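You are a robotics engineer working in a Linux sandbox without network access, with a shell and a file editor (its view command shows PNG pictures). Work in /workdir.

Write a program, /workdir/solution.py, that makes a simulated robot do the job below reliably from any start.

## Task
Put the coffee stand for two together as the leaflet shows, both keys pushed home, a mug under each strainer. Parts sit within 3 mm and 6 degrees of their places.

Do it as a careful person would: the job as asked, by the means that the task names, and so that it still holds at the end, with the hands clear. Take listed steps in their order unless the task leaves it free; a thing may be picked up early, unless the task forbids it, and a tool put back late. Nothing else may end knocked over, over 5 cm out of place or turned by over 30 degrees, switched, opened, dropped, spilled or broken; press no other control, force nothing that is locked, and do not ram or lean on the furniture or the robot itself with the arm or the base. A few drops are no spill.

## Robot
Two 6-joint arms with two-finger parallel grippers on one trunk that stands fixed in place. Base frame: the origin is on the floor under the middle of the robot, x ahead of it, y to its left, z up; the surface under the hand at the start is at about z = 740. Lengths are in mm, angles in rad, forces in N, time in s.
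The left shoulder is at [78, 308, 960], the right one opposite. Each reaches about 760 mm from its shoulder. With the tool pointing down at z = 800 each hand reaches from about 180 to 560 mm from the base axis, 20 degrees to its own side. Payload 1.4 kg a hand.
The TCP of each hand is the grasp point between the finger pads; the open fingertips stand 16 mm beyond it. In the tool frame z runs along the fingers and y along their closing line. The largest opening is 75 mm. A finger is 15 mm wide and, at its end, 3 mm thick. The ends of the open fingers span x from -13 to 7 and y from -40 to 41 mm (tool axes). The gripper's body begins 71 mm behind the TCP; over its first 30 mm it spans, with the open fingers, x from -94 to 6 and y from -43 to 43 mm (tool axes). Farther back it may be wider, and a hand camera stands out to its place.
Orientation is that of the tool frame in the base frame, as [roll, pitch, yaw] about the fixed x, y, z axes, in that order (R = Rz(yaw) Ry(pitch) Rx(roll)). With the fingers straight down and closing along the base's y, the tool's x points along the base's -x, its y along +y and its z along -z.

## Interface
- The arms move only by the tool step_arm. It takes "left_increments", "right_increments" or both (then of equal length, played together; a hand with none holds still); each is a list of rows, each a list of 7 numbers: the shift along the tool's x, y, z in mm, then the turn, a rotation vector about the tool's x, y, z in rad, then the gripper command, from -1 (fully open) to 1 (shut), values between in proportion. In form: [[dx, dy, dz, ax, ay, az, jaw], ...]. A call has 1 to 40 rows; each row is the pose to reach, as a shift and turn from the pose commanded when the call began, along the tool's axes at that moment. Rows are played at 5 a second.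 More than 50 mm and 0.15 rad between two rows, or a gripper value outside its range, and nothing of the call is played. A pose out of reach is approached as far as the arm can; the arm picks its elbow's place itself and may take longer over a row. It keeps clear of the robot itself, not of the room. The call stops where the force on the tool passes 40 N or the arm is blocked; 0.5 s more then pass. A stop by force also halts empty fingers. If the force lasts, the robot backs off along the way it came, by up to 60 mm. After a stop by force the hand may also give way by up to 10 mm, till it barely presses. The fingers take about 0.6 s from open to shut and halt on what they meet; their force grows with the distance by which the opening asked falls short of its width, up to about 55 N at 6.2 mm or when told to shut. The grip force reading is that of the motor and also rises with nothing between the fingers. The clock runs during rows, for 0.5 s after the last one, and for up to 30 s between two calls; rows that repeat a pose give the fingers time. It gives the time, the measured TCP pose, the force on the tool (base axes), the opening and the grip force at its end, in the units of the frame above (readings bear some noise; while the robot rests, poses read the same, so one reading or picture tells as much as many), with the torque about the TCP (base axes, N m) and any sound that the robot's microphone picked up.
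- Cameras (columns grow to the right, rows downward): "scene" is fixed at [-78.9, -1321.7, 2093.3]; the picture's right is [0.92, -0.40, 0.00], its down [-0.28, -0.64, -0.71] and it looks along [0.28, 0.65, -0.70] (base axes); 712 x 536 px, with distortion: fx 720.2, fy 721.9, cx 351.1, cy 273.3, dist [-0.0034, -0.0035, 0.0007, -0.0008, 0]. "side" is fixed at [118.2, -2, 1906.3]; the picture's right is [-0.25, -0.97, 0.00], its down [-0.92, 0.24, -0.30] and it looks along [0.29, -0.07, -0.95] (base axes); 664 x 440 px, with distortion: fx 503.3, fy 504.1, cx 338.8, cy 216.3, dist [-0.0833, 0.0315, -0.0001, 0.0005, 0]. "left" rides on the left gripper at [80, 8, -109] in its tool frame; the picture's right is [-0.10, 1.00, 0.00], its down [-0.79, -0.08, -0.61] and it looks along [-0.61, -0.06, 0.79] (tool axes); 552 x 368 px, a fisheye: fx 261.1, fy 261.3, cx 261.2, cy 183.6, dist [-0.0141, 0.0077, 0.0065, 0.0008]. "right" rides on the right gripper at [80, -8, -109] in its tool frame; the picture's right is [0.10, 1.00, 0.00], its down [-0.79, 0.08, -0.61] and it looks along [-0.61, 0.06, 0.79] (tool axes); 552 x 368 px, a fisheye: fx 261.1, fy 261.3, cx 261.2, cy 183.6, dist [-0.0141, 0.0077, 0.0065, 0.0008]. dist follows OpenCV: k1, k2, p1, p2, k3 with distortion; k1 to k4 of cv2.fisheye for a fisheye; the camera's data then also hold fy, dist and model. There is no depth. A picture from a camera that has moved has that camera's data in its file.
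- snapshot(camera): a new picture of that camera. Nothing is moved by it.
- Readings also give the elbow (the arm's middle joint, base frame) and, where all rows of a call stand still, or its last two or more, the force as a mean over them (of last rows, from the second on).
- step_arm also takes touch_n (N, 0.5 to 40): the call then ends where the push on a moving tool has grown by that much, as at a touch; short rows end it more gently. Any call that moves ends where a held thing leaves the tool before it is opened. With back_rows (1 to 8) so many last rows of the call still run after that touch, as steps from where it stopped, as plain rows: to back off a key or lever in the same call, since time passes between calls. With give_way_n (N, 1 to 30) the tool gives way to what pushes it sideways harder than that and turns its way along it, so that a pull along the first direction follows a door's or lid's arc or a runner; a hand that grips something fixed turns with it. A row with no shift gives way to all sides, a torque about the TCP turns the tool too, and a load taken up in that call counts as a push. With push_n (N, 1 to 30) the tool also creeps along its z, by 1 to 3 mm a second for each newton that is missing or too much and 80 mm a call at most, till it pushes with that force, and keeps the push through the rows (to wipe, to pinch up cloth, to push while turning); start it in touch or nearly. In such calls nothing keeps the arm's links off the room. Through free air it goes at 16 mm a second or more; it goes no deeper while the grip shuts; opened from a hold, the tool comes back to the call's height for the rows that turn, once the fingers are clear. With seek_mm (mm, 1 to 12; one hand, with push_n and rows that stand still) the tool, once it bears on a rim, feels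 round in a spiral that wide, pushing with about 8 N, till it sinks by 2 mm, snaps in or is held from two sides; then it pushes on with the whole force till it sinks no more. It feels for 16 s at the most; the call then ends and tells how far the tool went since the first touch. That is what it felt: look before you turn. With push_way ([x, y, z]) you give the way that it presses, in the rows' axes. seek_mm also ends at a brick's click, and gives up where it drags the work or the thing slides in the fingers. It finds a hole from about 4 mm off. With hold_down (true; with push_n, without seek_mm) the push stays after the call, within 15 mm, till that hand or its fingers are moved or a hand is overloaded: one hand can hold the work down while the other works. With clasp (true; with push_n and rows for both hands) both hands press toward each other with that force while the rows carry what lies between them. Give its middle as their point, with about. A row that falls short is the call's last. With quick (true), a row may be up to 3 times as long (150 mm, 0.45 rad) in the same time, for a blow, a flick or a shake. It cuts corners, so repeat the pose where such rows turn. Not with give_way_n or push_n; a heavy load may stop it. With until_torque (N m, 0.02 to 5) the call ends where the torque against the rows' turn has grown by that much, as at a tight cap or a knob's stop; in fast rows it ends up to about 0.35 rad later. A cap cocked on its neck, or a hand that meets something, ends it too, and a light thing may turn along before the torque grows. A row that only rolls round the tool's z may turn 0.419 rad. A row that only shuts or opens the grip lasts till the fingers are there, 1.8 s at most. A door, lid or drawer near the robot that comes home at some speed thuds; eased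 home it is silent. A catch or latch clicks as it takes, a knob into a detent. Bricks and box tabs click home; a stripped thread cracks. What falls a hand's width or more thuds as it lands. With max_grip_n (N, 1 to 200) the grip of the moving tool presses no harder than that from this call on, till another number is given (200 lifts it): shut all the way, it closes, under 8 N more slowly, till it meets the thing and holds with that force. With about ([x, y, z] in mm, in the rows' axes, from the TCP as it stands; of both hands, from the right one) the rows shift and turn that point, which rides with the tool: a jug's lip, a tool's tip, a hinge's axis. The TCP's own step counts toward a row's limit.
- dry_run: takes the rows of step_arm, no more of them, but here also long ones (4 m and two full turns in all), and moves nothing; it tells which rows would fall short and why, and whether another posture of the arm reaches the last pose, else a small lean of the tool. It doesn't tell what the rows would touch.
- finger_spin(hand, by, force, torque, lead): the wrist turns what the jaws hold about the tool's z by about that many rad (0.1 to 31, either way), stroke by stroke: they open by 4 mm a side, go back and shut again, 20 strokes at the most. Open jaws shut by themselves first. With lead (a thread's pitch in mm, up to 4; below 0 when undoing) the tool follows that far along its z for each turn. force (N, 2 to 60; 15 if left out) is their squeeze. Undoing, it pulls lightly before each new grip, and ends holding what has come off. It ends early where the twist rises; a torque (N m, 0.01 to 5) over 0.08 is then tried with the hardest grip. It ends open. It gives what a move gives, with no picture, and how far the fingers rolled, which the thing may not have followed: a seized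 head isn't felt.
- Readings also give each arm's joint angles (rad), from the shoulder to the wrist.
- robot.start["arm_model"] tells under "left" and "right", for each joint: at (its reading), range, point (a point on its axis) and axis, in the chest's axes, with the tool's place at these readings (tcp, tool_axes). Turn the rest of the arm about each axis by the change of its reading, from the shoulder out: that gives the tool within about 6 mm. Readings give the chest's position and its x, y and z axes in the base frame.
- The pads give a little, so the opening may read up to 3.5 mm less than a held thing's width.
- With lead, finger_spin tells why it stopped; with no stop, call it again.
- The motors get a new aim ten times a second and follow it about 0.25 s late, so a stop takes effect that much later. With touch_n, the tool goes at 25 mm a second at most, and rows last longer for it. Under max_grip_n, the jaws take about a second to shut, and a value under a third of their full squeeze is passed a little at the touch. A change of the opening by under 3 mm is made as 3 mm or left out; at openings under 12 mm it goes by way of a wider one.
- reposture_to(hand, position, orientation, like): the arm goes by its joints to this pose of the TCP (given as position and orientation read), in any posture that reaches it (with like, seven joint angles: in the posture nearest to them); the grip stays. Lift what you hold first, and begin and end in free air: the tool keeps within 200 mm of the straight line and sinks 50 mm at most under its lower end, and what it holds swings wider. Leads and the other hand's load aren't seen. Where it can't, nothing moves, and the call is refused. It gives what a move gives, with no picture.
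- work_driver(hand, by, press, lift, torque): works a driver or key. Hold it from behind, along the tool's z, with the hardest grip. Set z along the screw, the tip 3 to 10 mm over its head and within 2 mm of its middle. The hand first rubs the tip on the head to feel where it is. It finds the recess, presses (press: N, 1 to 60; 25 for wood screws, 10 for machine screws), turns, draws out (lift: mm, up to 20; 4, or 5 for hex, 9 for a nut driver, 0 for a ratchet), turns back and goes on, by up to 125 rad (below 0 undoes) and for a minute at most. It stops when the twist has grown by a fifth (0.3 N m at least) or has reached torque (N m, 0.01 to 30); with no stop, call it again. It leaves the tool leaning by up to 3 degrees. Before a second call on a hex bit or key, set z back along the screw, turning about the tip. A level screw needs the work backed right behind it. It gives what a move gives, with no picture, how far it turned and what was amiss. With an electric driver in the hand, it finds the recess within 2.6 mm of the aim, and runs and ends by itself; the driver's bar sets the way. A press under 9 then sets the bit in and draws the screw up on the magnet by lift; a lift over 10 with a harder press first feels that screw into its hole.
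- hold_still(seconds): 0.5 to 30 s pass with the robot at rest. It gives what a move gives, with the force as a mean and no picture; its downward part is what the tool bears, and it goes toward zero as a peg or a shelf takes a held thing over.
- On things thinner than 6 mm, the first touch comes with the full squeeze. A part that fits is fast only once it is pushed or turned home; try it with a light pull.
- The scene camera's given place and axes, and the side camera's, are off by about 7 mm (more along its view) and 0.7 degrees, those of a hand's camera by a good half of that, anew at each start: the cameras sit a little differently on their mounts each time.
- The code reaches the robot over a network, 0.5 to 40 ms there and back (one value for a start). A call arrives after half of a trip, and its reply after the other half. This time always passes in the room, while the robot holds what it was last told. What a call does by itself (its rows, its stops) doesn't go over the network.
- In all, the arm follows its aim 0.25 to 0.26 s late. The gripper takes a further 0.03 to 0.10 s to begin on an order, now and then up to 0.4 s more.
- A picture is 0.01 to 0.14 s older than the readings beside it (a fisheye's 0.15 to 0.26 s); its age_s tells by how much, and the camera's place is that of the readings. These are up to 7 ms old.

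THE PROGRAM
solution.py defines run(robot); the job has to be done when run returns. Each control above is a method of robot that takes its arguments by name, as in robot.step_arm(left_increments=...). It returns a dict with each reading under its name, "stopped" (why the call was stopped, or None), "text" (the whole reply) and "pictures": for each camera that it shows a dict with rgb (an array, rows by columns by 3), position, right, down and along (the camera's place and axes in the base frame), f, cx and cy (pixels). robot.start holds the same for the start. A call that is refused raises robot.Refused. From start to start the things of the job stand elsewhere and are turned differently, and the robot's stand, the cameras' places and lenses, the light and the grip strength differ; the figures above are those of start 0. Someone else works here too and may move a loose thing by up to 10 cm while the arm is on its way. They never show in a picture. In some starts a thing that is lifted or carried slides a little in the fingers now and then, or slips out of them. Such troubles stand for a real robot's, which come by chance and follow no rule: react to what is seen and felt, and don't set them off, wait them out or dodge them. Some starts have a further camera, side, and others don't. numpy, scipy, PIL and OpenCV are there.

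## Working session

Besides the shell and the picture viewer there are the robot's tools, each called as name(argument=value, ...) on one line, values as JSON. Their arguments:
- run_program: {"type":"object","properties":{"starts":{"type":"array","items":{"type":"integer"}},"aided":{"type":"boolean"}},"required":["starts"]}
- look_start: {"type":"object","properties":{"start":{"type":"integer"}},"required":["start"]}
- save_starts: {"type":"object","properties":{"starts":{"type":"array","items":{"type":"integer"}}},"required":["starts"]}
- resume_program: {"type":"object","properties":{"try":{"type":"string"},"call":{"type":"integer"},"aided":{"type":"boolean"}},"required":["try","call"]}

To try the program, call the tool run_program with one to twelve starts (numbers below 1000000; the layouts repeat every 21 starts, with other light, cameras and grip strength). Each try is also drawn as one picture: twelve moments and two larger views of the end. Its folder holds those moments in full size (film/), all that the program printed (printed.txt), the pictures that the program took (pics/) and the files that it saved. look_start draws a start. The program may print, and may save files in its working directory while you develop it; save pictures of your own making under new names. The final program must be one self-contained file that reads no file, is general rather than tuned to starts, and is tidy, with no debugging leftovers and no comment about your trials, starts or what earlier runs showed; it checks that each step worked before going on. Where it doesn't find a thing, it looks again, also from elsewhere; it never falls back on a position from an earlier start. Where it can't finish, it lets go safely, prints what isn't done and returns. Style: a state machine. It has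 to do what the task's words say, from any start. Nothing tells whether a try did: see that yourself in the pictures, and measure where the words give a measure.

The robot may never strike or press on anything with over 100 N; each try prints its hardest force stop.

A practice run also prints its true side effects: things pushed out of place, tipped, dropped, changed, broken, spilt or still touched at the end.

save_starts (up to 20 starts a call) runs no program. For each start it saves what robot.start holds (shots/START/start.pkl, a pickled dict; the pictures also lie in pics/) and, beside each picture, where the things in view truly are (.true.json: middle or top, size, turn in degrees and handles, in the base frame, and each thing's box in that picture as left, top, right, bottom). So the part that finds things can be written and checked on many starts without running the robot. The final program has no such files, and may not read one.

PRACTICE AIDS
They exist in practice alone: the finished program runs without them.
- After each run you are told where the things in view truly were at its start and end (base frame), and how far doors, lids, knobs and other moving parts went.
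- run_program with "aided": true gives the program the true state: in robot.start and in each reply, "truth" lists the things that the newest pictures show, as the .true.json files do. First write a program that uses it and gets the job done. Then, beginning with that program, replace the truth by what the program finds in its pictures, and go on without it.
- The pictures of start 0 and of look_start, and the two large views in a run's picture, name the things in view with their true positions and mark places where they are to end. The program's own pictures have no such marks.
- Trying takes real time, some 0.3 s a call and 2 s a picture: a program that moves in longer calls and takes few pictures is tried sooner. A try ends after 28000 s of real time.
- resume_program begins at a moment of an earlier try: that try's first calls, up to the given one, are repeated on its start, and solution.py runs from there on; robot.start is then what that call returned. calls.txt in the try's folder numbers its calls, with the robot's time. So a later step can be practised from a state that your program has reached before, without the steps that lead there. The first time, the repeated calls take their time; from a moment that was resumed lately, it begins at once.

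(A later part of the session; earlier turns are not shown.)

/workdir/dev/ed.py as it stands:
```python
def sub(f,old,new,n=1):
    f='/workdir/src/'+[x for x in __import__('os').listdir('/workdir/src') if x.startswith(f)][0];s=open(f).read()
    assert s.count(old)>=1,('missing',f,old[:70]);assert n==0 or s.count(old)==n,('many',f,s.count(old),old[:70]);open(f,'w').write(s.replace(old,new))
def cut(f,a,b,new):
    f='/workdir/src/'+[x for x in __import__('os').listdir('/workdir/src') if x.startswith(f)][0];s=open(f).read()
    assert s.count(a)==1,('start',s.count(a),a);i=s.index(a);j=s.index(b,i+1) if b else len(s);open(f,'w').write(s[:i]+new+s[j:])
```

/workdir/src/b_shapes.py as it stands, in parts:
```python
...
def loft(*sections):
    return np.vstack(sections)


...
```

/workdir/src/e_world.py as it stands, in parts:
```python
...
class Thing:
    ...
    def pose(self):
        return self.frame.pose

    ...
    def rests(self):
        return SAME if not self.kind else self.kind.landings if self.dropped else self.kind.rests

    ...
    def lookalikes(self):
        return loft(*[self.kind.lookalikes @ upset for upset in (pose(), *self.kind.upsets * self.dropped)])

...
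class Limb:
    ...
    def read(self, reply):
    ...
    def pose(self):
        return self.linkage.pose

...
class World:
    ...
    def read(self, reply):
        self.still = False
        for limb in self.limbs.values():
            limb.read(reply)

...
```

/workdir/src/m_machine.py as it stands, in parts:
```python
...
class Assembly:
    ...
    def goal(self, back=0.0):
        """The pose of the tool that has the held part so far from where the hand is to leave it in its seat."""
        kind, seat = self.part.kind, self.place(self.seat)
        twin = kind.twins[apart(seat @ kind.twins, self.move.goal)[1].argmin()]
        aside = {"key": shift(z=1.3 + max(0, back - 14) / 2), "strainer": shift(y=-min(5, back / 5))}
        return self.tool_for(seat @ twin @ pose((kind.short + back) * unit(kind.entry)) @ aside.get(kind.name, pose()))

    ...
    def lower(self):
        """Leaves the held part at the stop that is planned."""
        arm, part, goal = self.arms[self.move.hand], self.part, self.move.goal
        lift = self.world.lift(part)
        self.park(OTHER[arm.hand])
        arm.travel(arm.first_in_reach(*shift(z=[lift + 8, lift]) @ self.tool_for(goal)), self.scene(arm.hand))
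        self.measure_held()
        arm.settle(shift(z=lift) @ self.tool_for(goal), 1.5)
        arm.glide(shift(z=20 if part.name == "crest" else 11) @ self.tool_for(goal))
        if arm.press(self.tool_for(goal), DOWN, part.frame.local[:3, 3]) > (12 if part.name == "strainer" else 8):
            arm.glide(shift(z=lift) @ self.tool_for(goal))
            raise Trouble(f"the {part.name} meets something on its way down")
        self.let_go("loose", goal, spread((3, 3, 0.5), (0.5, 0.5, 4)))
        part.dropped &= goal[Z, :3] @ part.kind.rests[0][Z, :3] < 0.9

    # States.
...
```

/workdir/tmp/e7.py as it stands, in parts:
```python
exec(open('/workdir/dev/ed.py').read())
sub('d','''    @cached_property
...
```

run_program(starts=[32,27,38,1,2,9,15,40,41,43,44,45], aided=true)

```text
start 32: the program ran to its end; ended at 813 s after 604 calls; force stops 0; side effects: none; picture: runs/021_start32/film.png
truly, at the start (base frame, mm): stand post middle [553.0, -103.0, 749.0], turned 138.0 degrees; wooden key middle [760.0, -332.0, 750.0], turned -50.0 degrees; drip dish middle [343.0, -150.0, 748.0], turned 43.0 degrees; blue enamel mug middle [336.0, -661.0, 771.0], turned 52.0 degrees; strainer cone middle [80.0, -573.0, 812.0], turned -45.0 degrees; stand post middle [652.0, -69.0, 749.0], turned 127.0 degrees; wooden key middle [492.0, 124.0, 750.0], turned -50.0 degrees; drip dish middle [202.0, -174.0, 748.0], turned -32.0 degrees; blue enamel mug middle [202.0, -487.0, 771.0], turned -161.0 degrees; strainer cone middle [148.0, -641.0, 812.0], turned -45.0 degrees; top board middle [512.0, -420.0, 759.0], turned -139.0 degrees; painted crest middle [750.0, -71.0, 776.0], turned -45.0 degrees; stand base middle [421.0, -279.0, 756.0],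 turned -135.0 degrees
truly, at the end (base frame, mm): stand post middle [553.0, -103.0, 749.0], turned 138.0 degrees; wooden key middle [378.0, 158.0, 750.0], turned 73.0 degrees; drip dish middle [459.0, -239.0, 776.0], turned -4.0 degrees; blue enamel mug middle [453.0, -232.0, 803.0], turned 137.0 degrees; strainer cone middle [80.0, -573.0, 812.0], turned -45.0 degrees; stand post middle [652.0, -69.0, 749.0], turned 127.0 degrees; wooden key middle [492.0, 124.0, 750.0], turned -50.0 degrees; drip dish middle [382.0, -318.0, 776.0], turned 40.0 degrees; blue enamel mug middle [373.0, -311.0, 803.0], turned 135.0 degrees; strainer cone middle [148.0, -641.0, 812.0], turned -45.0 degrees; top board middle [512.0, -420.0, 759.0], turned -139.0 degrees; painted crest middle [750.0, -71.0, 776.0], turned -45.0 degrees; stand base middle [421.0, -279.0, 756.0], turned -135.0 degrees
Trouble: the dish has left the fingers
Trouble: the dish has left the fingers
 ~~~~~~~~~~~~~~~~~^~~~~~~~~~~~~~
TypeError: can't multiply sequence by non-int of type 'numpy.bool'

start 27: the program ran to its end; ended at 551 s after 422 calls; force stops 0; side effects: none; picture: runs/021_start27/film.png
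truly, at the start (base frame, mm): stand post middle [295.0, 674.0, 749.0], turned -138.0 degrees; wooden key middle [102.0, 855.0, 750.0], turned 10.0 degrees; drip dish middle [303.0, 286.0, 748.0], turned 50.0 degrees; blue enamel mug middle [495.0, 169.0, 771.0], turned 39.0 degrees; strainer cone middle [680.0, 115.0, 812.0], turned 45.0 degrees; stand post middle [184.0, 697.0, 749.0], turned -140.0 degrees; wooden key middle [210.0, 383.0, 750.0], turned 158.0 degrees; drip dish middle [596.0, 325.0, 748.0], turned -85.0 degrees; blue enamel mug middle [722.0, 394.0, 771.0], turned 91.0 degrees; strainer cone middle [747.0, 183.0, 812.0], turned 45.0 degrees; top board middle [495.0, 566.0, 759.0], turned -45.0 degrees; painted crest middle [177.0, 785.0, 776.0], turned 45.0 degrees; stand base middle [385.0, 456.0, 756.0], turned -45.0 degrees
truly, at the end (base frame, mm): stand post middle [537.0, 169.0, 749.0], turned -92.0 degrees; wooden key middle [102.0, 855.0, 750.0], turned 10.0 degrees; drip dish middle [345.0, 497.0, 776.0], turned 155.0 degrees; blue enamel mug middle [338.0, 488.0, 803.0], turned -134.0 degrees; strainer cone middle [680.0, 115.0, 812.0], turned 45.0 degrees; stand post middle [474.0, 368.0, 870.0], turned -45.0 degrees; wooden key middle [210.0, 383.0, 750.0], turned 158.0 degrees; drip dish middle [425.0, 417.0, 776.0], turned -101.0 degrees; blue enamel mug middle [417.0, 407.0, 803.0], turned -133.0 degrees; strainer cone middle [747.0, 183.0, 812.0], turned 45.0 degrees; top board middle [495.0, 566.0, 759.0], turned -45.0 degrees; painted crest middle [177.0, 785.0, 776.0], turned 45.0 degrees; stand base middle [385.0, 456.0, 756.0], turned -45.0 degrees
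 ~~~~~~~~~~~~~~~~~^~~~~~~~~~~~~~
TypeError: can't multiply sequence by non-int of type 'numpy.bool'

start 38: the program ran to its end; ended at 569 s after 439 calls; force stops 0; side effects: none; picture: runs/021_start38/film.png
truly, at the start (base frame, mm): stand post middle [498.0, -34.0, 749.0], turned 178.0 degrees; wooden key middle [328.0, -104.0, 750.0], turned -171.0 degrees; drip dish middle [428.0, -815.0, 748.0], turned 35.0 degrees; blue enamel mug middle [357.0, -534.0, 771.0], turned 165.0 degrees; strainer cone middle [412.0, -699.0, 812.0], turned 0.0 degrees; stand post middle [470.0, 50.0, 749.0], turned 175.0 degrees; wooden key middle [649.0, 114.0, 750.0], turned 10.0 degrees; drip dish middle [531.0, -553.0, 748.0], turned 26.0 degrees; blue enamel mug middle [236.0, -263.0, 771.0], turned 146.0 degrees; strainer cone middle [508.0, -699.0, 812.0], turned 0.0 degrees; top board middle [591.0, -246.0, 759.0], turned -90.0 degrees; painted crest middle [530.0, 130.0, 776.0], turned 0.0 degrees
truly, at the end (base frame, mm): stand post middle [276.0, -401.0, 749.0], turned 66.0 degrees; wooden key middle [328.0, -104.0, 750.0], turned -171.0 degrees; drip dish middle [445.0, -194.0, 776.0], turned 31.0 degrees; blue enamel mug middle [435.0, -306.0, 803.0], turned -180.0 degrees; strainer cone middle [412.0, -699.0, 812.0], turned 0.0 degrees; stand post middle [445.0, -125.0, 870.0], turned -90.0 degrees; wooden key middle [649.0, 114.0, 750.0], turned 10.0 degrees; drip dish middle [445.0, -307.0, 776.0], turned -150.0 degrees; blue enamel mug middle [434.0, -194.0, 803.0], turned -180.0 degrees; strainer cone middle [508.0, -699.0, 812.0], turned 0.0 degrees; top board middle [591.0, -246.0, 759.0], turned -90.0 degrees; painted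 crest middle [530.0, 130.0, 776.0], turned 0.0 degrees; stand base middle [445.0, -250.0, 756.0], turned -90.0 degrees
 ~~~~~~~~~~~~~~~~~^~~~~~~~~~~~~~
TypeError: can't multiply sequence by non-int of type 'numpy.bool'

start 1: the program ran to its end; ended at 172 s after 101 calls; force stops 0; side effects: none; picture: runs/021_start1/film.png
truly, at the start (base frame, mm): stand post middle [519.0, 263.0, 749.0], turned -179.0 degrees; wooden key middle [488.0, 538.0, 750.0], turned 64.0 degrees; drip dish middle [325.0, -220.0, 748.0], turned 137.0 degrees; blue enamel mug middle [644.0, -220.0, 771.0], turned -149.0 degrees; strainer cone middle [412.0, -399.0, 812.0], turned 0.0 degrees; stand post middle [542.0, 349.0, 749.0], turned -172.0 degrees; wooden key middle [283.0, 318.0, 750.0], turned -36.0 degrees; drip dish middle [484.0, -170.0, 748.0], turned -81.0 degrees; blue enamel mug middle [516.0, -258.0, 771.0], turned 4.0 degrees; strainer cone middle [508.0, -399.0, 812.0], turned 0.0 degrees; top board middle [623.0, 55.0, 759.0], turned 93.0 degrees; painted crest middle [530.0, 430.0, 776.0], turned 0.0 degrees
truly, at the end (base frame, mm): stand post middle [519.0, 263.0, 749.0], turned -179.0 degrees; wooden key middle [488.0, 538.0, 750.0], turned 64.0 degrees; drip dish middle [288.0, 62.0, 748.0], turned -158.0 degrees; blue enamel mug middle [644.0, -220.0, 771.0], turned -149.0 degrees; strainer cone middle [412.0, -399.0, 812.0], turned 0.0 degrees; stand post middle [542.0, 349.0, 749.0], turned -172.0 degrees; wooden key middle [283.0, 318.0, 750.0], turned -36.0 degrees; drip dish middle [484.0, -170.0, 748.0], turned -81.0 degrees; blue enamel mug middle [516.0, -258.0, 771.0], turned 4.0 degrees; strainer cone middle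 [508.0, -399.0, 812.0], turned 0.0 degrees; top board middle [623.0, 55.0, 759.0], turned 93.0 degrees; painted crest middle [530.0, 430.0, 776.0], turned 0.0 degrees; stand base middle [445.0, 50.0, 756.0], turned -90.0 degrees
 ~~~~~~~~~~~~~~~~~^~~~~~~~~~~~~~
TypeError: can't multiply sequence by non-int of type 'numpy.bool'

start 2: the program ran to its end; ended at 472 s after 368 calls; force stops 0; side effects: none; picture: runs/021_start2/film.png
truly, at the start (base frame, mm): stand post middle [436.0, 216.0, 749.0], turned -178.0 degrees; wooden key middle [454.0, 353.0, 750.0], turned -141.0 degrees; drip dish middle [325.0, -103.0, 748.0], turned 62.0 degrees; blue enamel mug middle [333.0, -265.0, 771.0], turned -178.0 degrees; strainer cone middle [462.0, -449.0, 812.0], turned 0.0 degrees; stand post middle [613.0, 305.0, 749.0], turned 173.0 degrees; wooden key middle [562.0, 443.0, 750.0], turned 16.0 degrees; drip dish middle [534.0, -300.0, 748.0], turned -22.0 degrees; blue enamel mug middle [324.0, -392.0, 771.0], turned -151.0 degrees; strainer cone middle [558.0, -449.0, 812.0], turned 0.0 degrees; top board middle [650.0, 0.0, 759.0], turned -90.0 degrees; painted crest middle [580.0, 380.0, 776.0], turned 0.0 degrees; stand base middle [495.0, 0.0, 756.0], turned -90.0 degrees
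truly, at the end (base frame, mm): stand post middle [436.0, 216.0, 749.0], turned -178.0 degrees; wooden key middle [454.0, 353.0, 750.0], turned -141.0 degrees; drip dish middle [494.0, -55.0, 776.0], turned -159.0 degrees; blue enamel mug middle [484.0, -57.0, 803.0], turned -180.0 degrees; strainer cone middle [462.0, -449.0, 812.0], turned 0.0 degrees; stand post middle [613.0, 305.0, 749.0], turned 173.0 degrees; wooden key middle [562.0, 443.0, 750.0], turned 16.0 degrees; drip dish middle [494.0, 56.0, 776.0], turned 174.0 degrees; blue enamel mug middle [484.0, 57.0, 803.0], turned -179.0 degrees; strainer cone middle [558.0, -449.0, 812.0], turned 0.0 degrees; top board middle [342.0, -182.0, 747.0], turned -51.0 degrees; painted crest middle [580.0, 380.0, 776.0], turned 0.0 degrees; stand base middle [495.0, 0.0, 756.0], turned -90.0 degrees
 ~~~~~~~~~~~~~~~~~^~~~~~~~~~~~~~
TypeError: can't multiply sequence by non-int of type 'numpy.bool'

start 9: the program ran to its end; ended at 137 s after 81 calls; force stops 0; side effects: none; picture: runs/021_start9/film.png
truly, at the start (base frame, mm): stand post middle [437.0, 268.0, 749.0], turned 179.0 degrees; wooden key middle [296.0, 336.0, 750.0], turned 120.0 degrees; drip dish middle [296.0, 34.0, 748.0], turned -34.0 degrees; blue enamel mug middle [662.0, -270.0, 771.0], turned 51.0 degrees; strainer cone middle [412.0, -399.0, 812.0], turned 0.0 degrees; stand post middle [469.0, 360.0, 749.0], turned -179.0 degrees; wooden key middle [390.0, 437.0, 750.0], turned 83.0 degrees; drip dish middle [228.0, -172.0, 748.0], turned -104.0 degrees; blue enamel mug middle [544.0, -229.0, 771.0], turned -83.0 degrees; strainer cone middle [508.0, -399.0, 812.0], turned 0.0 degrees; top board middle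 [616.0, 58.0, 759.0], turned 78.0 degrees; painted crest middle [530.0, 430.0, 776.0], turned 0.0 degrees; stand base middle [445.0, 50.0, 756.0], turned -90.0 degrees
truly, at the end (base frame, mm): stand post middle [437.0, 268.0, 749.0], turned 179.0 degrees; wooden key middle [296.0, 336.0, 750.0], turned 120.0 degrees; drip dish middle [296.0, 34.0, 748.0], turned -34.0 degrees; blue enamel mug middle [662.0, -270.0, 771.0], turned 51.0 degrees; strainer cone middle [412.0, -399.0, 812.0], turned 0.0 degrees; stand post middle [469.0, 360.0, 749.0], turned -179.0 degrees; wooden key middle [390.0, 437.0, 750.0], turned 83.0 degrees; drip dish middle [312.0, -83.0, 748.0], turned -34.0 degrees; blue enamel mug middle [544.0, -229.0, 771.0], turned -83.0 degrees; strainer cone middle [508.0, -399.0, 812.0], turned 0.0 degrees; top board middle [616.0, 58.0, 759.0], turned 78.0 degrees; painted crest middle [530.0, 430.0, 776.0], turned 0.0 degrees; stand base middle [445.0, 50.0, 756.0], turned -90.0 degrees
 ~~~~~~~~~~~~~~~~~^~~~~~~~~~~~~~
TypeError: can't multiply sequence by non-int of type 'numpy.bool'

start 15: the program ran to its end; ended at 697 s after 490 calls; force stops 0; side effects: none; picture: runs/021_start15/film.png
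truly, at the start (base frame, mm): stand post middle [580.0, 207.0, 749.0], turned -177.0 degrees; wooden key middle [325.0, 353.0, 750.0], turned 71.0 degrees; drip dish middle [282.0, -399.0, 748.0], turned 3.0 degrees; blue enamel mug middle [451.0, -246.0, 771.0], turned 92.0 degrees; strainer cone middle [462.0, -449.0, 812.0], turned 0.0 degrees; stand post middle [589.0, 299.0, 749.0], turned -175.0 degrees; wooden key middle [211.0, 175.0, 750.0], turned -159.0 degrees; drip dish middle [566.0, -274.0, 748.0], turned 174.0 degrees; blue enamel mug middle [332.0, -219.0, 771.0], turned -46.0 degrees; strainer cone middle [558.0, -449.0, 812.0], turned 0.0 degrees; top board middle [650.0, 0.0, 759.0], turned -90.0 degrees; painted crest middle [580.0, 380.0, 776.0], turned 0.0 degrees; stand base middle [495.0, 0.0, 756.0], turned -90.0 degrees
truly, at the end (base frame, mm): stand post middle [580.0, 207.0, 749.0], turned -177.0 degrees; wooden key middle [325.0, 353.0, 750.0], turned 71.0 degrees; drip dish middle [494.0, -55.0, 776.0], turned 180.0 degrees; blue enamel mug middle [484.0, 57.0, 803.0], turned -178.0 degrees; strainer cone middle [462.0, -449.0, 812.0], turned 0.0 degrees; stand post middle [310.0, -139.0, 749.0], turned 115.0 degrees; wooden key middle [211.0, 175.0, 750.0], turned -159.0 degrees; drip dish middle [496.0, 57.0, 776.0], turned -143.0 degrees; blue enamel mug middle [484.0, -56.0, 803.0], turned 179.0 degrees; strainer cone middle [558.0, -449.0, 812.0], turned 0.0 degrees; top board middle [650.0, 0.0, 759.0], turned -90.0 degrees; painted crest middle [580.0, 380.0, 776.0], turned 0.0 degrees; stand base middle [495.0, 0.0, 756.0], turned -90.0 degrees
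 ~~~~~~~~~~~~~~~~~^~~~~~~~~~~~~~
TypeError: can't multiply sequence by non-int of type 'numpy.bool'

start 40: the program ran to its end; ended at 135 s after 85 calls; force stops 0; side effects: none; picture: runs/021_start40/film.png
truly, at the start (base frame, mm): stand post middle [508.0, 206.0, 749.0], turned -178.0 degrees; wooden key middle [317.0, 249.0, 750.0], turned 17.0 degrees; drip dish middle [653.0, -430.0, 748.0], turned -137.0 degrees; blue enamel mug middle [358.0, -231.0, 771.0], turned -131.0 degrees; strainer cone middle [412.0, -449.0, 812.0], turned 0.0 degrees; stand post middle [555.0, 323.0, 749.0], turned -178.0 degrees; wooden key middle [355.0, 392.0, 750.0], turned 163.0 degrees; drip dish middle [678.0, -230.0, 748.0], turned 119.0 degrees; blue enamel mug middle [484.0, -223.0, 771.0], turned 17.0 degrees; strainer cone middle [508.0, -449.0, 812.0], turned 0.0 degrees; top board middle [600.0, 0.0, 759.0], turned -90.0 degrees; painted crest middle [530.0, 380.0, 776.0], turned 0.0 degrees; stand base middle [445.0, 0.0, 756.0], turned -90.0 degrees
truly, at the end (base frame, mm): stand post middle [508.0, 206.0, 749.0], turned -178.0 degrees; wooden key middle [317.0, 249.0, 750.0], turned 17.0 degrees; drip dish middle [320.0, 177.0, 748.0], turned -34.0 degrees; blue enamel mug middle [358.0, -231.0, 771.0], turned -131.0 degrees; strainer cone middle [412.0, -449.0, 812.0], turned 0.0 degrees; stand post middle [555.0, 323.0, 749.0], turned -178.0 degrees; wooden key middle [355.0, 392.0, 750.0], turned 163.0 degrees; drip dish middle [678.0, -230.0, 748.0], turned 119.0 degrees; blue enamel mug middle [484.0, -223.0, 771.0], turned 17.0 degrees; strainer cone middle [508.0, -449.0, 812.0], turned 0.0 degrees; top board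 middle [600.0, 0.0, 759.0], turned -90.0 degrees; painted crest middle [530.0, 380.0, 776.0], turned 0.0 degrees; stand base middle [445.0, 0.0, 756.0], turned -90.0 degrees
 ~~~~~~~~~~~~~~~~~^~~~~~~~~~~~~~
TypeError: can't multiply sequence by non-int of type 'numpy.bool'

start 41: the program ran to its end; ended at 193 s after 140 calls; force stops 0; side effects: none; picture: runs/021_start41/film.png
truly, at the start (base frame, mm): stand post middle [551.0, 112.0, 749.0], turned -174.0 degrees; wooden key middle [588.0, 367.0, 750.0], turned -119.0 degrees; drip dish middle [233.0, -425.0, 748.0], turned 8.0 degrees; blue enamel mug middle [360.0, -368.0, 771.0], turned -70.0 degrees; strainer cone middle [462.0, -549.0, 812.0], turned 0.0 degrees; stand post middle [568.0, 211.0, 749.0], turned 175.0 degrees; wooden key middle [414.0, 235.0, 750.0], turned 78.0 degrees; drip dish middle [342.0, -215.0, 748.0], turned 26.0 degrees; blue enamel mug middle [636.0, -311.0, 771.0], turned -14.0 degrees; strainer cone middle [558.0, -549.0, 812.0], turned 0.0 degrees; top board middle [650.0, -100.0, 759.0], turned -90.0 degrees; painted crest middle [580.0, 280.0, 776.0], turned 0.0 degrees; stand base middle [495.0, -100.0, 756.0], turned -90.0 degrees
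truly, at the end (base frame, mm): stand post middle [551.0, 112.0, 749.0], turned -174.0 degrees; wooden key middle [588.0, 367.0, 750.0], turned -119.0 degrees; drip dish middle [496.0, -156.0, 776.0], turned -97.0 degrees; blue enamel mug middle [360.0, -368.0, 771.0], turned -70.0 degrees; strainer cone middle [462.0, -549.0, 812.0], turned 0.0 degrees; stand post middle [568.0, 211.0, 749.0], turned 175.0 degrees; wooden key middle [414.0, 235.0, 750.0], turned 78.0 degrees; drip dish middle [271.0, -528.0, 748.0], turned -48.0 degrees; blue enamel mug middle [636.0, -311.0, 771.0], turned -14.0 degrees; strainer cone middle [558.0, -549.0, 812.0], turned 0.0 degrees; top board middle [650.0, -100.0, 759.0], turned -90.0 degrees; painted crest middle [580.0, 280.0, 776.0], turned 0.0 degrees
 ~~~~~~~~~~~~~~~~~^~~~~~~~~~~~~~
TypeError: can't multiply sequence by non-int of type 'numpy.bool'

start 43: the program ran to its end; ended at 238 s after 165 calls; force stops 0; side effects: none; picture: runs/021_start43/film.png
truly, at the start (base frame, mm): stand post middle [520.0, 262.0, 749.0], turned -179.0 degrees; wooden key middle [488.0, 537.0, 750.0], turned 64.0 degrees; drip dish middle [325.0, -220.0, 748.0], turned 137.0 degrees; blue enamel mug middle [644.0, -220.0, 771.0], turned -150.0 degrees; strainer cone middle [412.0, -399.0, 812.0], turned 0.0 degrees; stand post middle [542.0, 348.0, 749.0], turned -172.0 degrees; wooden key middle [283.0, 318.0, 750.0], turned -36.0 degrees; drip dish middle [484.0, -170.0, 748.0], turned -81.0 degrees; blue enamel mug middle [516.0, -258.0, 771.0], turned 4.0 degrees; strainer cone middle [508.0, -399.0, 812.0], turned 0.0 degrees; top board middle [623.0, 55.0, 759.0], turned 93.0 degrees; painted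 crest middle [530.0, 430.0, 776.0], turned 0.0 degrees; stand base middle [445.0, 50.0, 756.0], turned -90.0 degrees
truly, at the end (base frame, mm): stand post middle [520.0, 262.0, 749.0], turned -179.0 degrees; wooden key middle [488.0, 537.0, 750.0], turned 64.0 degrees; drip dish middle [444.0, -6.0, 776.0], turned -179.0 degrees; blue enamel mug middle [644.0, -220.0, 771.0], turned -150.0 degrees; strainer cone middle [412.0, -399.0, 812.0], turned 0.0 degrees; stand post middle [542.0, 348.0, 749.0], turned -172.0 degrees; wooden key middle [283.0, 318.0, 750.0], turned -36.0 degrees; drip dish middle [295.0, 52.0, 748.0], turned -10.0 degrees; blue enamel mug middle [516.0, -258.0, 771.0], turned 4.0 degrees; strainer cone middle [508.0, -399.0, 812.0], turned 0.0 degrees; top board middle [623.0, 55.0, 759.0], turned 93.0 degrees; painted crest middle [530.0, 430.0, 776.0], turned 0.0 degrees; stand base middle [445.0, 50.0, 756.0], turned -90.0 degrees
 ~~~~~~~~~~~~~~~~~^~~~~~~~~~~~~~
TypeError: can't multiply sequence by non-int of type 'numpy.bool'

start 44: the program ran to its end; ended at 133 s after 83 calls; force stops 0; side effects: none; picture: runs/021_start44/film.png
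truly, at the start (base frame, mm): stand post middle [436.0, 216.0, 749.0], turned -178.0 degrees; wooden key middle [454.0, 353.0, 750.0], turned -141.0 degrees; drip dish middle [325.0, -103.0, 748.0], turned 62.0 degrees; blue enamel mug middle [333.0, -265.0, 771.0], turned -178.0 degrees; strainer cone middle [462.0, -449.0, 812.0], turned 0.0 degrees; stand post middle [613.0, 305.0, 749.0], turned 173.0 degrees; wooden key middle [562.0, 443.0, 750.0], turned 16.0 degrees; drip dish middle [534.0, -300.0, 748.0], turned -22.0 degrees; blue enamel mug middle [324.0, -392.0, 771.0], turned -151.0 degrees; strainer cone middle [558.0, -449.0, 812.0], turned 0.0 degrees; top board middle [650.0, 0.0, 759.0], turned -90.0 degrees; painted crest middle [580.0, 380.0, 776.0], turned 0.0 degrees; stand base middle [495.0, 0.0, 756.0], turned -90.0 degrees
truly, at the end (base frame, mm): stand post middle [436.0, 216.0, 749.0], turned -178.0 degrees; wooden key middle [454.0, 353.0, 750.0], turned -141.0 degrees; drip dish middle [321.0, -150.0, 748.0], turned 169.0 degrees; blue enamel mug middle [333.0, -265.0, 771.0], turned -178.0 degrees; strainer cone middle [462.0, -449.0, 812.0], turned 0.0 degrees; stand post middle [613.0, 305.0, 749.0], turned 173.0 degrees; wooden key middle [562.0, 443.0, 750.0], turned 16.0 degrees; drip dish middle [534.0, -300.0, 748.0], turned -22.0 degrees; blue enamel mug middle [324.0, -392.0, 771.0], turned -151.0 degrees; strainer cone middle [558.0, -449.0, 812.0], turned 0.0 degrees; top board middle [650.0, 0.0, 759.0], turned -90.0 degrees; painted crest middle [580.0, 380.0, 776.0], turned 0.0 degrees; stand base middle [495.0, 0.0, 756.0], turned -90.0 degrees
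 ~~~~~~~~~~~~~~~~~^~~~~~~~~~~~~~
TypeError: can't multiply sequence by non-int of type 'numpy.bool'

start 45: the program ran to its end; ended at 228 s after 168 calls; force stops 0; side effects: none; picture: runs/021_start45/film.png
truly, at the start (base frame, mm): stand post middle [557.0, 112.0, 749.0], turned 177.0 degrees; wooden key middle [385.0, 314.0, 750.0], turned 119.0 degrees; drip dish middle [701.0, -475.0, 748.0], turned -107.0 degrees; blue enamel mug middle [318.0, -225.0, 771.0], turned 85.0 degrees; strainer cone middle [462.0, -549.0, 812.0], turned 0.0 degrees; stand post middle [554.0, 192.0, 749.0], turned -178.0 degrees; wooden key middle [559.0, 373.0, 750.0], turned 67.0 degrees; drip dish middle [555.0, -390.0, 748.0], turned -44.0 degrees; blue enamel mug middle [701.0, -319.0, 771.0], turned 160.0 degrees; strainer cone middle [558.0, -549.0, 812.0], turned 0.0 degrees; top board middle [650.0, -100.0, 759.0], turned -90.0 degrees; painted crest middle [580.0, 280.0, 776.0], turned 0.0 degrees
truly, at the end (base frame, mm): stand post middle [557.0, 112.0, 749.0], turned 177.0 degrees; wooden key middle [385.0, 314.0, 750.0], turned 119.0 degrees; drip dish middle [379.0, -424.0, 748.0], turned 169.0 degrees; blue enamel mug middle [318.0, -225.0, 771.0], turned 85.0 degrees; strainer cone middle [462.0, -549.0, 812.0], turned 0.0 degrees; stand post middle [554.0, 192.0, 749.0], turned -178.0 degrees; wooden key middle [559.0, 373.0, 750.0], turned 67.0 degrees; drip dish middle [495.0, -155.0, 776.0], turned -17.0 degrees; blue enamel mug middle [701.0, -319.0, 771.0], turned 160.0 degrees; strainer cone middle [558.0, -549.0, 812.0], turned 0.0 degrees; top board middle [650.0, -100.0, 759.0], turned -90.0 degrees; painted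 crest middle [580.0, 280.0, 776.0], turned 0.0 degrees; stand base middle [495.0, -100.0, 756.0], turned -90.0 degrees
Trouble: the dish has left the fingers
 ~~~~~~~~~~~~~~~~~^~~~~~~~~~~~~~
TypeError: can't multiply sequence by non-int of type 'numpy.bool'
```

```bash
cd /workdir && cat > tmp/e1.py <<'EOF'
exec(open('/workdir/dev/ed.py').read())
sub('m','''        part.dropped &= goal[Z, :3] @ part.kind.rests[0][Z, :3] < 0.9
''','''        if goal[Z, :3] @ part.kind.rests[0][Z, :3] > 0.9:
            part.dropped = False
''')
sub('e','''        return loft(*[self.kind.lookalikes @ upset for upset in (pose(), *self.kind.upsets * self.dropped)])''',
'''        upsets = self.kind.upsets if self.dropped else ()
        return loft(*[self.kind.lookalikes @ upset for upset in (pose(), *upsets)])''')
EOF
python3 tmp/e1.py; cat dev/sm.py | head -40; cat dev/lg.sh; python3 dev/sm.py 21
```

```text
# sm.py run [starts] : one line of states per start
import sys,glob,re
run=int(sys.argv[1]);AB=dict(survey='',locate='L',choose='',fetch='f',carry='',set_down='D',hand_over='H',bring='b',line_up='',insert='i',release='r',drive='V',check='',recover='',inspect='INSPECT',give_up='GIVEUP',put_aside='A')
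for d in sorted(glob.glob(f'/workdir/runs/{run:03d}_*'),key=lambda d:int(d.split('start')[1])):
    s=d.split('start')[1]
    if sys.argv[2:] and s not in sys.argv[2:]: continue
    out=s+':';new=True
    for l in open(d+'/log.txt'):
        m=re.match(r'STATE #(\d+) t=\S+ real=\S+ (\w+) ?(\w*)',l)
        if m:
            if m[2]=='fetch' and new: out+=f' {m[3][:3]}{m[1]}';new=False
            out+=AB.get(m[2],m[2])
            if m[2] in('check','recover'): new=True
        elif l.startswith('TROUBLE'): out+='<'+''.join(w[:4].capitalize() for w in l.split()[1:] if w not in('the','its','in','to','a','into','with'))+'>'
        elif 'heard' in l: out+='*'+l.split('heard:')[1].split()[0].strip(',')+'*'
        elif l.startswith('END'): out+=' '+l.strip()
        elif re.match(r'\w+Error',l): out+=' '+l.strip()[:60]
    print(out)
#!/bin/bash
# lg.sh run_start from to [all]
d=$(ls -d /workdir/runs/$(printf %03d ${1%_*})_start${1#*_}); awk -v a=$2 -v b=$3 -v all=$4 '{ if (match($0,/#[0-9]+/)) n=substr($0,RSTART+1,RLENGTH-1)+0; if (n>=a && n<=b && (all || $0 !~ /^  #/)) print }' $d/log.txt | sed -E 's/ +/ /g; s/\[ /[/g; s/ \]/]/g' | cut -c1-${W:-200}
1:L dis59fD TypeError: can't multiply sequence by non-int of type 'numpy END real=259
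2:L dis45fbir dis101fbir mug162fbir mug244fbir boa317fD TypeError: can't multiply sequence by non-int of type 'numpy END real=614
9:L dis39fD TypeError: can't multiply sequence by non-int of type 'numpy END real=221
15:LL dis167fbir dis231fbir mug294fbir mug364fbir pos440fD TypeError: can't multiply sequence by non-int of type 'numpy END real=800
27:L dis41fbir dis98fbir mug153fbir mug232fbir pos303fbir pos375fD TypeError: can't multiply sequence by non-int of type 'numpy END real=708
32:L dis142fD<DishHasLeftFing>L dis175fb<DishHasLeftFing>L dis210fbir dis266fbir mug319fbir mug388fbiiiir key559fD TypeError: can't multiply sequence by non-int of type 'numpy END real=946
38:L dis44fbir dis98fbir mug158fbiir mug252fbir pos319fbir pos393fD TypeError: can't multiply sequence by non-int of type 'numpy END real=722
40:L dis39fD TypeError: can't multiply sequence by non-int of type 'numpy END real=238
41:L dis39fbir dis98fD TypeError: can't multiply sequence by non-int of type 'numpy END real=280
43:L dis60fbir dis119fD TypeError: can't multiply sequence by non-int of type 'numpy END real=331
44:L dis39fD TypeError: can't multiply sequence by non-int of type 'numpy END real=219
45:L dis42fD<DishHasLeftFing>L dis68fbir dis123fD TypeError: can't multiply sequence by non-int of type 'numpy END real=344
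```

```bash
cd /workdir && grep -n "STATE\|TROUBLE\|PLAN\|DROP\|!!" runs/021_start32/log.txt | cut -c1-220 | head -70
```

```text
1:STATE #0 t=0 real=0 survey 
20:STATE #18 t=42 real=79 locate 
143:STATE #140 t=279 real=346 choose 
146:PLAN dish 7.7s right w70 tcp[-4.2  0.  24.3] z[ 0.5   0.   -0.87] > seat [ 374.4 -317.   768.3] cost 2.8
147:STATE #142 t=282 real=357 fetch dish
162:!! None | right joints allow a turn about the tool's z of: [1.396, -1.92]
166:STATE #157 t=304 real=373 carry dish
171:PLAN dish 2.2s right w70 tcp[-2.1 -0.2 22.1] z[ 0.4   0.01 -0.92] > stop [ 234. -118.  740.] cost 5.9
172:STATE #159 t=304 real=377 set_down dish
175:!! stopped in row 15 (right hand): the held thing left the tool; the commanded pose is now the measured one | right joints allow a turn about the tool's z of: [2.618, -0.349] stopped in row 15 (right hand): the held 
176:TROUBLE the dish has left the fingers
177:STATE #161 t=314 real=390 recover dish
178:STATE #161 t=314 real=390 choose dish
184:STATE #164 t=320 real=395 locate dish
188:!! None | right joints allow a turn about the tool's z of: [3.142, -1.047]
198:STATE #172 t=336 real=416 choose dish
204:PLAN dish 1.5s right w70 tcp[ 0.4  0.4 25.1] z[ 0.06  0.06 -1.  ] > seat [ 374.4 -317.   768.2] cost 2.3
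205:STATE #175 t=346 real=425 fetch dish
224:!! None | right joints allow a turn about the tool's z of: [2.618, -0.349]
228:STATE #194 t=367 real=442 carry dish
233:PLAN dish 0.0s right w70 tcp[ 1.   0.9 24.4] z[ 0.06  0.05 -1.  ] > seat [ 374.4 -317.   768.2] cost 1.5
234:STATE #196 t=368 real=444 bring dish
236:!! stopped in row 6 (right hand): the held thing left the tool; the commanded pose is now the measured one | right joints allow a turn about the tool's z of: [2.269, -1.92] stopped in row 6 (right hand): the held thi
237:TROUBLE the dish has left the fingers
238:STATE #197 t=371 real=447 recover dish
239:STATE #197 t=371 real=447 choose dish
244:STATE #199 t=375 real=452 locate dish
248:!! None | right joints allow a turn about the tool's z of: [2.967, -1.222]
259:STATE #208 t=395 real=475 choose dish
264:PLAN dish 1.3s right w70 tcp[-0.   1.5 25. ] z[ 0.  0. -1.] > seat [ 374.3 -316.9  768.3] cost 2.2
265:STATE #210 t=402 real=481 fetch dish
281:!! None | right joints allow a turn about the tool's z of: [2.618, -0.873]
285:STATE #226 t=420 real=495 carry dish
290:PLAN dish 0.0s right w70 tcp[ 0.1  0.6 25.4] z[-0.01  0.01 -1.  ] > seat [ 374.3 -316.9  768.3] cost 1.2
291:STATE #228 t=421 real=498 bring dish
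298:STATE #232 t=425 real=503 line_up dish
301:STATE #234 t=427 real=506 insert dish
321:STATE #251 t=439 real=520 release dish
323:!! None | right joints allow a turn about the tool's z of: [3.316, -0.873]
330:STATE #258 t=445 real=525 check dish
341:STATE #264 t=453 real=533 choose dish
346:PLAN dish 1.0s right w70 tcp[-1.5  0.  25. ] z[ 0.  0. -1.] > seat [ 453.7 -237.8  768.4] cost 2.2
347:STATE #266 t=456 real=537 fetch dish
364:!! None | right joints allow a turn about the tool's z of: [3.491, -0.698]
368:STATE #283 t=476 real=552 carry dish
373:PLAN dish 0.1s right w70 tcp[-1.1  0.3 25.2] z[-0.02 -0.02 -1.  ] > seat [ 453.7 -237.8  768.4] cost 1.3
374:STATE #285 t=477 real=554 bring dish
381:STATE #289 t=482 real=561 line_up dish
384:STATE #291 t=484 real=563 insert dish
400:STATE #304 t=493 real=576 release dish
402:!! None | right joints allow a turn about the tool's z of: [3.316, -0.873]
409:STATE #311 t=499 real=581 check dish
420:STATE #317 t=508 real=589 choose dish
425:PLAN mug 13.1s right w56 tcp[ 1.3 -0.7 38.1] z[ 0.08 -0.04 -1.  ] > seat [ 374.  -317.   772.7] cost 1.7
426:STATE #319 t=512 real=606 fetch mug
442:!! None | right joints allow a turn about the tool's z of: [2.793, -1.396]
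446:STATE #335 t=538 real=625 carry mug
451:PLAN mug 0.1s right w56 tcp[ 1.7 -1.  38.1] z[ 0.08 -0.05 -1.  ] > seat [ 373.9 -316.8  772.7] cost 0.8
452:STATE #337 t=539 real=628 bring mug
465:STATE #345 t=556 real=650 line_up mug
477:STATE #352 t=562 real=660 insert mug
501:STATE #371 t=576 real=680 release mug
503:!! None | right joints allow a turn about the tool's z of: [0.873, -3.316]
510:STATE #378 t=584 real=686 check mug
523:STATE #386 t=602 real=699 choose mug
528:PLAN mug 0.4s right w56 tcp[ 0.7  1.2 49.4] z[-0.21 -0.37 -0.91] > seat [ 453.4 -238.1  772.8] cost 1.6
529:STATE #388 t=607 real=704 fetch mug
548:!! None | right joints allow a turn about the tool's z of: [1.92, -2.269]
552:STATE #407 t=624 real=718 carry mug
557:PLAN mug 0.0s right w56 tcp[ 1.1  1.5 49.8] z[-0.2  -0.38 -0.9 ] > seat [ 453.4 -238.1  772.8] cost 0.8
```

```bash
cd /workdir && W=260 dev/lg.sh 21_32 150 166 all; echo; W=260 dev/lg.sh 21_32 186 199 all; echo;  W=260 dev/lg.sh 21_45 52 66 all
```

```text
 #150 298.2 r n1 d[0.1 -0.4 6.5] p[211.8 -171.5 782.5] F[0.7 -1.2 0.9] g75.0 0.0 
 #151 298.9 r n1 d[0. -0.3 7.] p[208.6 -171.3 776.4] F[0.5 -1.1 0.7] g75.0 0.2 
 #152 299.6 r n1 d[0.4 0.1 6.9] p[205. -169.1 770.5] F[0.3 -1.3 2.6] g75.0 0.0 
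 #153 300.4 r n1 d[0.2 -0.9 6.5] p[201.6 -168.7 764.3] F[-0.1 0.3 0.8] g75.0 0.1 
 #154 301.6 r n3 d[0. 0. 0.] p[201.3 -168.9 763.9] F[-0.8 -0.8 0.1] g67.6 60.1 {'max_grip_n': 200} 
!! None | right joints allow a turn about the tool's z of: [1.396, -1.92]
 #155 302.4 r n1 d[4.1 0.4 -6.9] p[202.1 -168.3 769.7] F[0.9 -0.6 -2.2] g67.6 59.6 
 #156 303.1 r n1 d[5.2 0. -8.1] p[200.6 -169.1 779.5] F[-2.6 -1.5 1.2] g67.6 60.4 
 #157 303.8 r n1 d[3.7 0.7 -7.5] p[200.9 -169.6 786.8] F[-0.6 0.4 -3.1] g67.6 60.2 
STATE #157 t=304 real=373 carry dish
 #158 304.5 r n1 d[0. 0. 0.] p[200.6 -169.4 786.7] F[0.3 0.3 -1.] g67.6 60.4 
LOOK #159 right 1.8s dis:0.73/181 bas:0.84/70 | 
 dish held in base [82.5 -231.2 24.5 -3.5 -6.9 -58.8] sd [0.75 0.72 1.72 1.27 1.61 1.8] off grasp [0.7 0.2 2.9 0.3 -6.7 0.1]
 TRUTH [82.7 -229.8 31.] yaw 103.0 tilt 0 est-truth [-0.8 -0.5 1.4] base [421.0, -279.0] -135.0
PLAN dish 2.2s right w70 tcp[-2.1 -0.2 22.1] z[0.4 0.01 -0.92] > stop [234. -118. 740.] cost 5.9
STATE #159 t=304 real=377 set_down dish
 #160 310.7 r n16 d[-8.7 7.8 5.3] p[207.9 -161. 780.2] F[-1.3 -2.2 0.] g67.6 59.8 
 #161 314.2 r n15 d[-37.4 37.9 -23.7] p[232.2 -110.5 791.5] F[0.6 0.6 -1.5] g5.4 0.1 
!! stopped in row 15 (right hand): the held thing left the tool; the commanded pose is now the measured one | right joints allow a turn about the tool's z of: [2.618, -0.349] stopped in row 15 (right hand): the held thing left the tool; the commanded pose is n
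TROUBLE the dish has left the fingers
STATE #161 t=314 real=390 recover dish
STATE #161 t=314 real=390 choose dish
 #162 317.2 r n12 d[207.1 -123. -50.3] p[338.7 -301.9 904.3] F[2.5 0.3 0.6] g0.0 45.9 
 #163 320.1 r n12 d[189. -154.3 -109.2] p[206.9 -500.3 1025.7] F[1.1 0.5 -1.] g0.0 46.1 
LOOK #164 side 1.9s boa:0.76/178 lea:0.83/161 bas:0.70/114 pos:0.66/71 pos:0.68/52 mug:0.65/43 mug:0.73/42 dis:0.11/23 cre:0.85/16 key:0.86/15 key:0.84/12 | dish:missing>loose
 dish loose in base [-65.7 -227. 15.7 -127.5 127. -0.2] sd [1.83 1.94 3.41 3.2 3.2 5.95]
 TRUTH [-65.8 -227. 8.] yaw 176.0 tilt 0 est-truth [0.1 0. -0.3] base [421.0, -279.0] -135.0
STATE #164 t=320 real=395 locate dish
 #165 324.4 r n12 d[51.6 208.1 93.] p[366.6 -362.8 925.4] F[-0.4 -0.1 1.4] g0.0 46.1 
 #166 327.2 r n11 d[1.4 233.4 120.9] p[346.3 -126.8 810.1] F[1.9 -0.8 2.6] g0.0 45.8 

 #186 360.2 r n1 d[0.1 -0.8 6.5] p[233.3 -115.3 771.8] F[0.2 -0.2 0.6] g75.0 0.1 
 #187 360.9 r n1 d[0.2 -0.1 6.8] p[232.8 -117. 764.4] F[-0.9 -0.7 1.5] g75.0 0.1 
 #188 361.8 r n2 d[-0.8 0.1 -0.4] p[232.7 -116.6 764.2] F[-1.6 -0.3 1.2] g75.0 0.0 
 #189 362.7 r n2 d[-0.6 -0.1 -0.6] p[233.1 -116.3 763.5] F[0.5 0.8 0.] g75.0 0.1 
 #190 363.6 r n2 d[-0.3 0.1 -1.] p[232.6 -116.5 764.2] F[-1. -0.2 -1.3] g75.0 0.1 
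 #191 364.9 r n3 d[0. 0. 0.] p[233.3 -115.8 764.1] F[0.8 -0.1 -0.1] g67.6 60.0 {'max_grip_n': 200} 
!! None | right joints allow a turn about the tool's z of: [2.618, -0.349]
 #192 365.6 r n1 d[0.5 0.2 -8.1] p[233.2 -116.2 771.4] F[1.3 1.6 -1.3] g67.6 60.0 
 #193 366.3 r n1 d[0.2 0.1 -8.6] p[232.1 -116.7 779.7] F[-1.5 -1.4 -0.2] g67.6 59.7 
 #194 367.1 r n1 d[-0.3 -0.5 -8.5] p[233.4 -116.1 788.3] F[1.4 0.2 -1.2] g67.6 59.9 
STATE #194 t=367 real=442 carry dish
 #195 367.8 r n1 d[0. 0. 0.] p[233.3 -116.1 788.3] F[-0.8 -1.2 -1.] g67.6 60.1 
LOOK #196 right 2.0s dis:0.67/228 bas:0.63/147 pos:0.71/108 pos:0.77/79 dis:0.72/54 | 
 dish held in base [18.6 -237.5 24.5 0.9 -0.3 -18.2] sd [0.78 0.73 1.49 0.88 0.87 1.75] off grasp [0.8 0.1 0.8 -0.4 -0.7 -0.7]
 TRUTH [18.4 -239. 32.] yaw -165.0 tilt 0 est-truth [0.1 1.4 0.4] base [421.0, -279.0] -135.0
PLAN dish 0.0s right w70 tcp[1. 0.9 24.4] z[0.06 0.05 -1.] > seat [374.4 -317. 768.2] cost 1.5
STATE #196 t=368 real=444 bring dish
 #197 370.6 r n13 d[98.4 -91.5 -73.4] p[264.9 -165.9 829.6] F[-0.4 -0.2 0.] g0.0 42.6 
!! stopped in row 6 (right hand): the held thing left the tool; the commanded pose is now the measured one | right joints allow a turn about the tool's z of: [2.269, -1.92] stopped in row 6 (right hand): the held thing left the tool; the commanded pose is now 
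TROUBLE the dish has left the fingers
STATE #197 t=371 real=447 recover dish
STATE #197 t=371 real=447 choose dish
 #198 374.8 r n18 d[311.3 -182.7 -151.5] p[205. -500.8 1023.] F[-0.5 1.2 -2.4] g0.0 42.5 
LOOK #199 side 2.1s boa:0.76/177 lea:0.83/161 bas:0.71/113 pos:0.66/71 pos:0.72/52 mug:0.68/44 mug:0.71/43 dis:0.80/19 cre:0.84/16 key:0.85/15 key:0.85/12 | dish:missing>loose
 dish loose in base [26.3 -196.9 15.9 -23.7 178.3 -0.1] sd [1.67 1.77 3.41 3.14 3.09 5.94]
 TRUTH [26.2 -197.3 8.] yaw 177.0 tilt 0 est-truth [0.2 0.4 -0.1] base [421.0, -279.0] -135.0
STATE #199 t=375 real=452 locate dish

 #52 101.8 r n1 d[0. -0.4 6.4] p[550.4 -387. 767.8] F[-0.4 0.1 0.8] g75.0 0.0 
 #53 102.5 r n1 d[0.2 0.1 7.1] p[551.8 -387.7 760.2] F[-9.1 1.6 1.5] g75.0 0.1 
 #54 103.8 r n3 d[0. 0. 0.] p[552.1 -387.3 760.5] F[0.4 -0.5 0.7] g69.0 57.1 {'max_grip_n': 200} 
!! None | right joints allow a turn about the tool's z of: [1.92, -2.269]
 #55 104.5 r n1 d[-1.8 -0. -7.8] p[550.1 -387. 761.4] F[2. 0.2 -0.5] g69.0 56.7 
 #56 105.2 r n1 d[-4.1 0.1 -12.4] p[550.1 -387.5 773.3] F[0.2 0.1 -1.7] g69.0 56.9 
 #57 105.9 r n1 d[-3.4 0.5 -9.8] p[552.5 -387.7 784.8] F[-3.7 0.7 -1.6] g69.0 57.3 
STATE #57 t=106 real=188 carry dish
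 #58 106.7 r n1 d[0. 0. 0.] p[552.5 -387.6 784.8] F[-0.1 0.7 -1.3] g69.0 57.3 
LOOK #59 right 3.3s boa:0.79/286 dis:0.68/247 str:0.81/165 bas:0.68/106 lea:0.76/96 dis:0.78/97 | 
 dish held in base [290.2 60.3 24.3 -0.3 -0. -1.6] sd [0.56 1.23 1.18 0.77 0.8 1.83] off grasp [-0.3 0.1 0.8 0.1 -0.5 0.5]
 TRUTH [290. 60. 32.] yaw 46.0 tilt 0 est-truth [0.2 0.3 0.3] base [495.0, -100.0] -90.0
PLAN dish 8.5s right w70 tcp[-1. -3.7 23.6] z[0.07 0.26 -0.96] > stop [396. -358. 740.] cost 5.8
STATE #59 t=107 real=200 set_down dish
 #60 111.5 r n6 d[158.3 -13.8 -37.5] p[412.3 -354.1 791.1] F[-3.1 -0.1 0.5] g0.0 38.7 
!! stopped in row 6 (right hand): the held thing left the tool; the commanded pose is now the measured one | right joints allow a turn about the tool's z of: [1.396, -2.793] stopped in row 6 (right hand): the held thing left the tool; the commanded pose is now
TROUBLE the dish has left the fingers
STATE #60 t=112 real=205 recover dish
STATE #60 t=112 real=205 choose dish
 #61 114.1 r n10 d[13.1 -237.7 -225.2] p[207.4 -477.8 1013.7] F[0.9 0.8 -0.8] g0.0 38.9 
LOOK #62 side 6.2s boa:0.71/274 bas:0.78/213 lea:0.89/190 pos:0.61/103 pos:0.59/102 str:0.87/71 str:0.80/67 mug:0.74/63 mug:0.76/63 dis:0.75/54 cre:0.86/24 key:0.80/24 key:0.78/23 | dish:missing>loose
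 dish loose in base [266.8 -23.4 16. -89.8 155.9 -0.1] sd [1.5 0.98 3.42 2.96 3.02 5.83]
 TRUTH [269. -25. 8.] yaw 32.0 tilt 0 est-truth [-2.2 1.6 -0.] base [495.0, -100.0] -90.0
STATE #62 t=114 real=213 locate dish
 #63 120.2 r n19 d[64.2 298.1 180.3] p[447.6 -302.9 822.2] F[-5.4 -3. 1.9] g0.0 38.3 
 #64 121.7 r n3 d[0. 0. 0.] p[447.6 -303.7 821.7] F[-1.1 -1.1 0.] g75.0 0.1 {'max_grip_n': 200} 
!! None | right joints allow a turn about the tool's z of: [2.793, -1.396]
 #65 122.4 r n1 d[0. 0. 0.] p[447.6 -303.6 821.8] F[-0.2 -0.1 -0.5] g75.0 0.2 
LOOK #66 right 9.9s bas:0.59/134 mug:0.82/128 dis:0.62/120 boa:0.75/99 dis:0.73/84 lea:0.55/52 mug:0.77/50 str:0.79/48 | dish~16
 dish loose in base [269.6 -25.2 0.2 0.3 -0.1 -117.5] sd [0.86 0.45 1. 0.46 0.46 2.82]
 TRUTH [269. -25. 8.] yaw 32.0 tilt 0 est-truth [0.6 -0.2 0.2] base [495.0, -100.0] -90.0
STATE #66 t=122 real=228 choose dish
```

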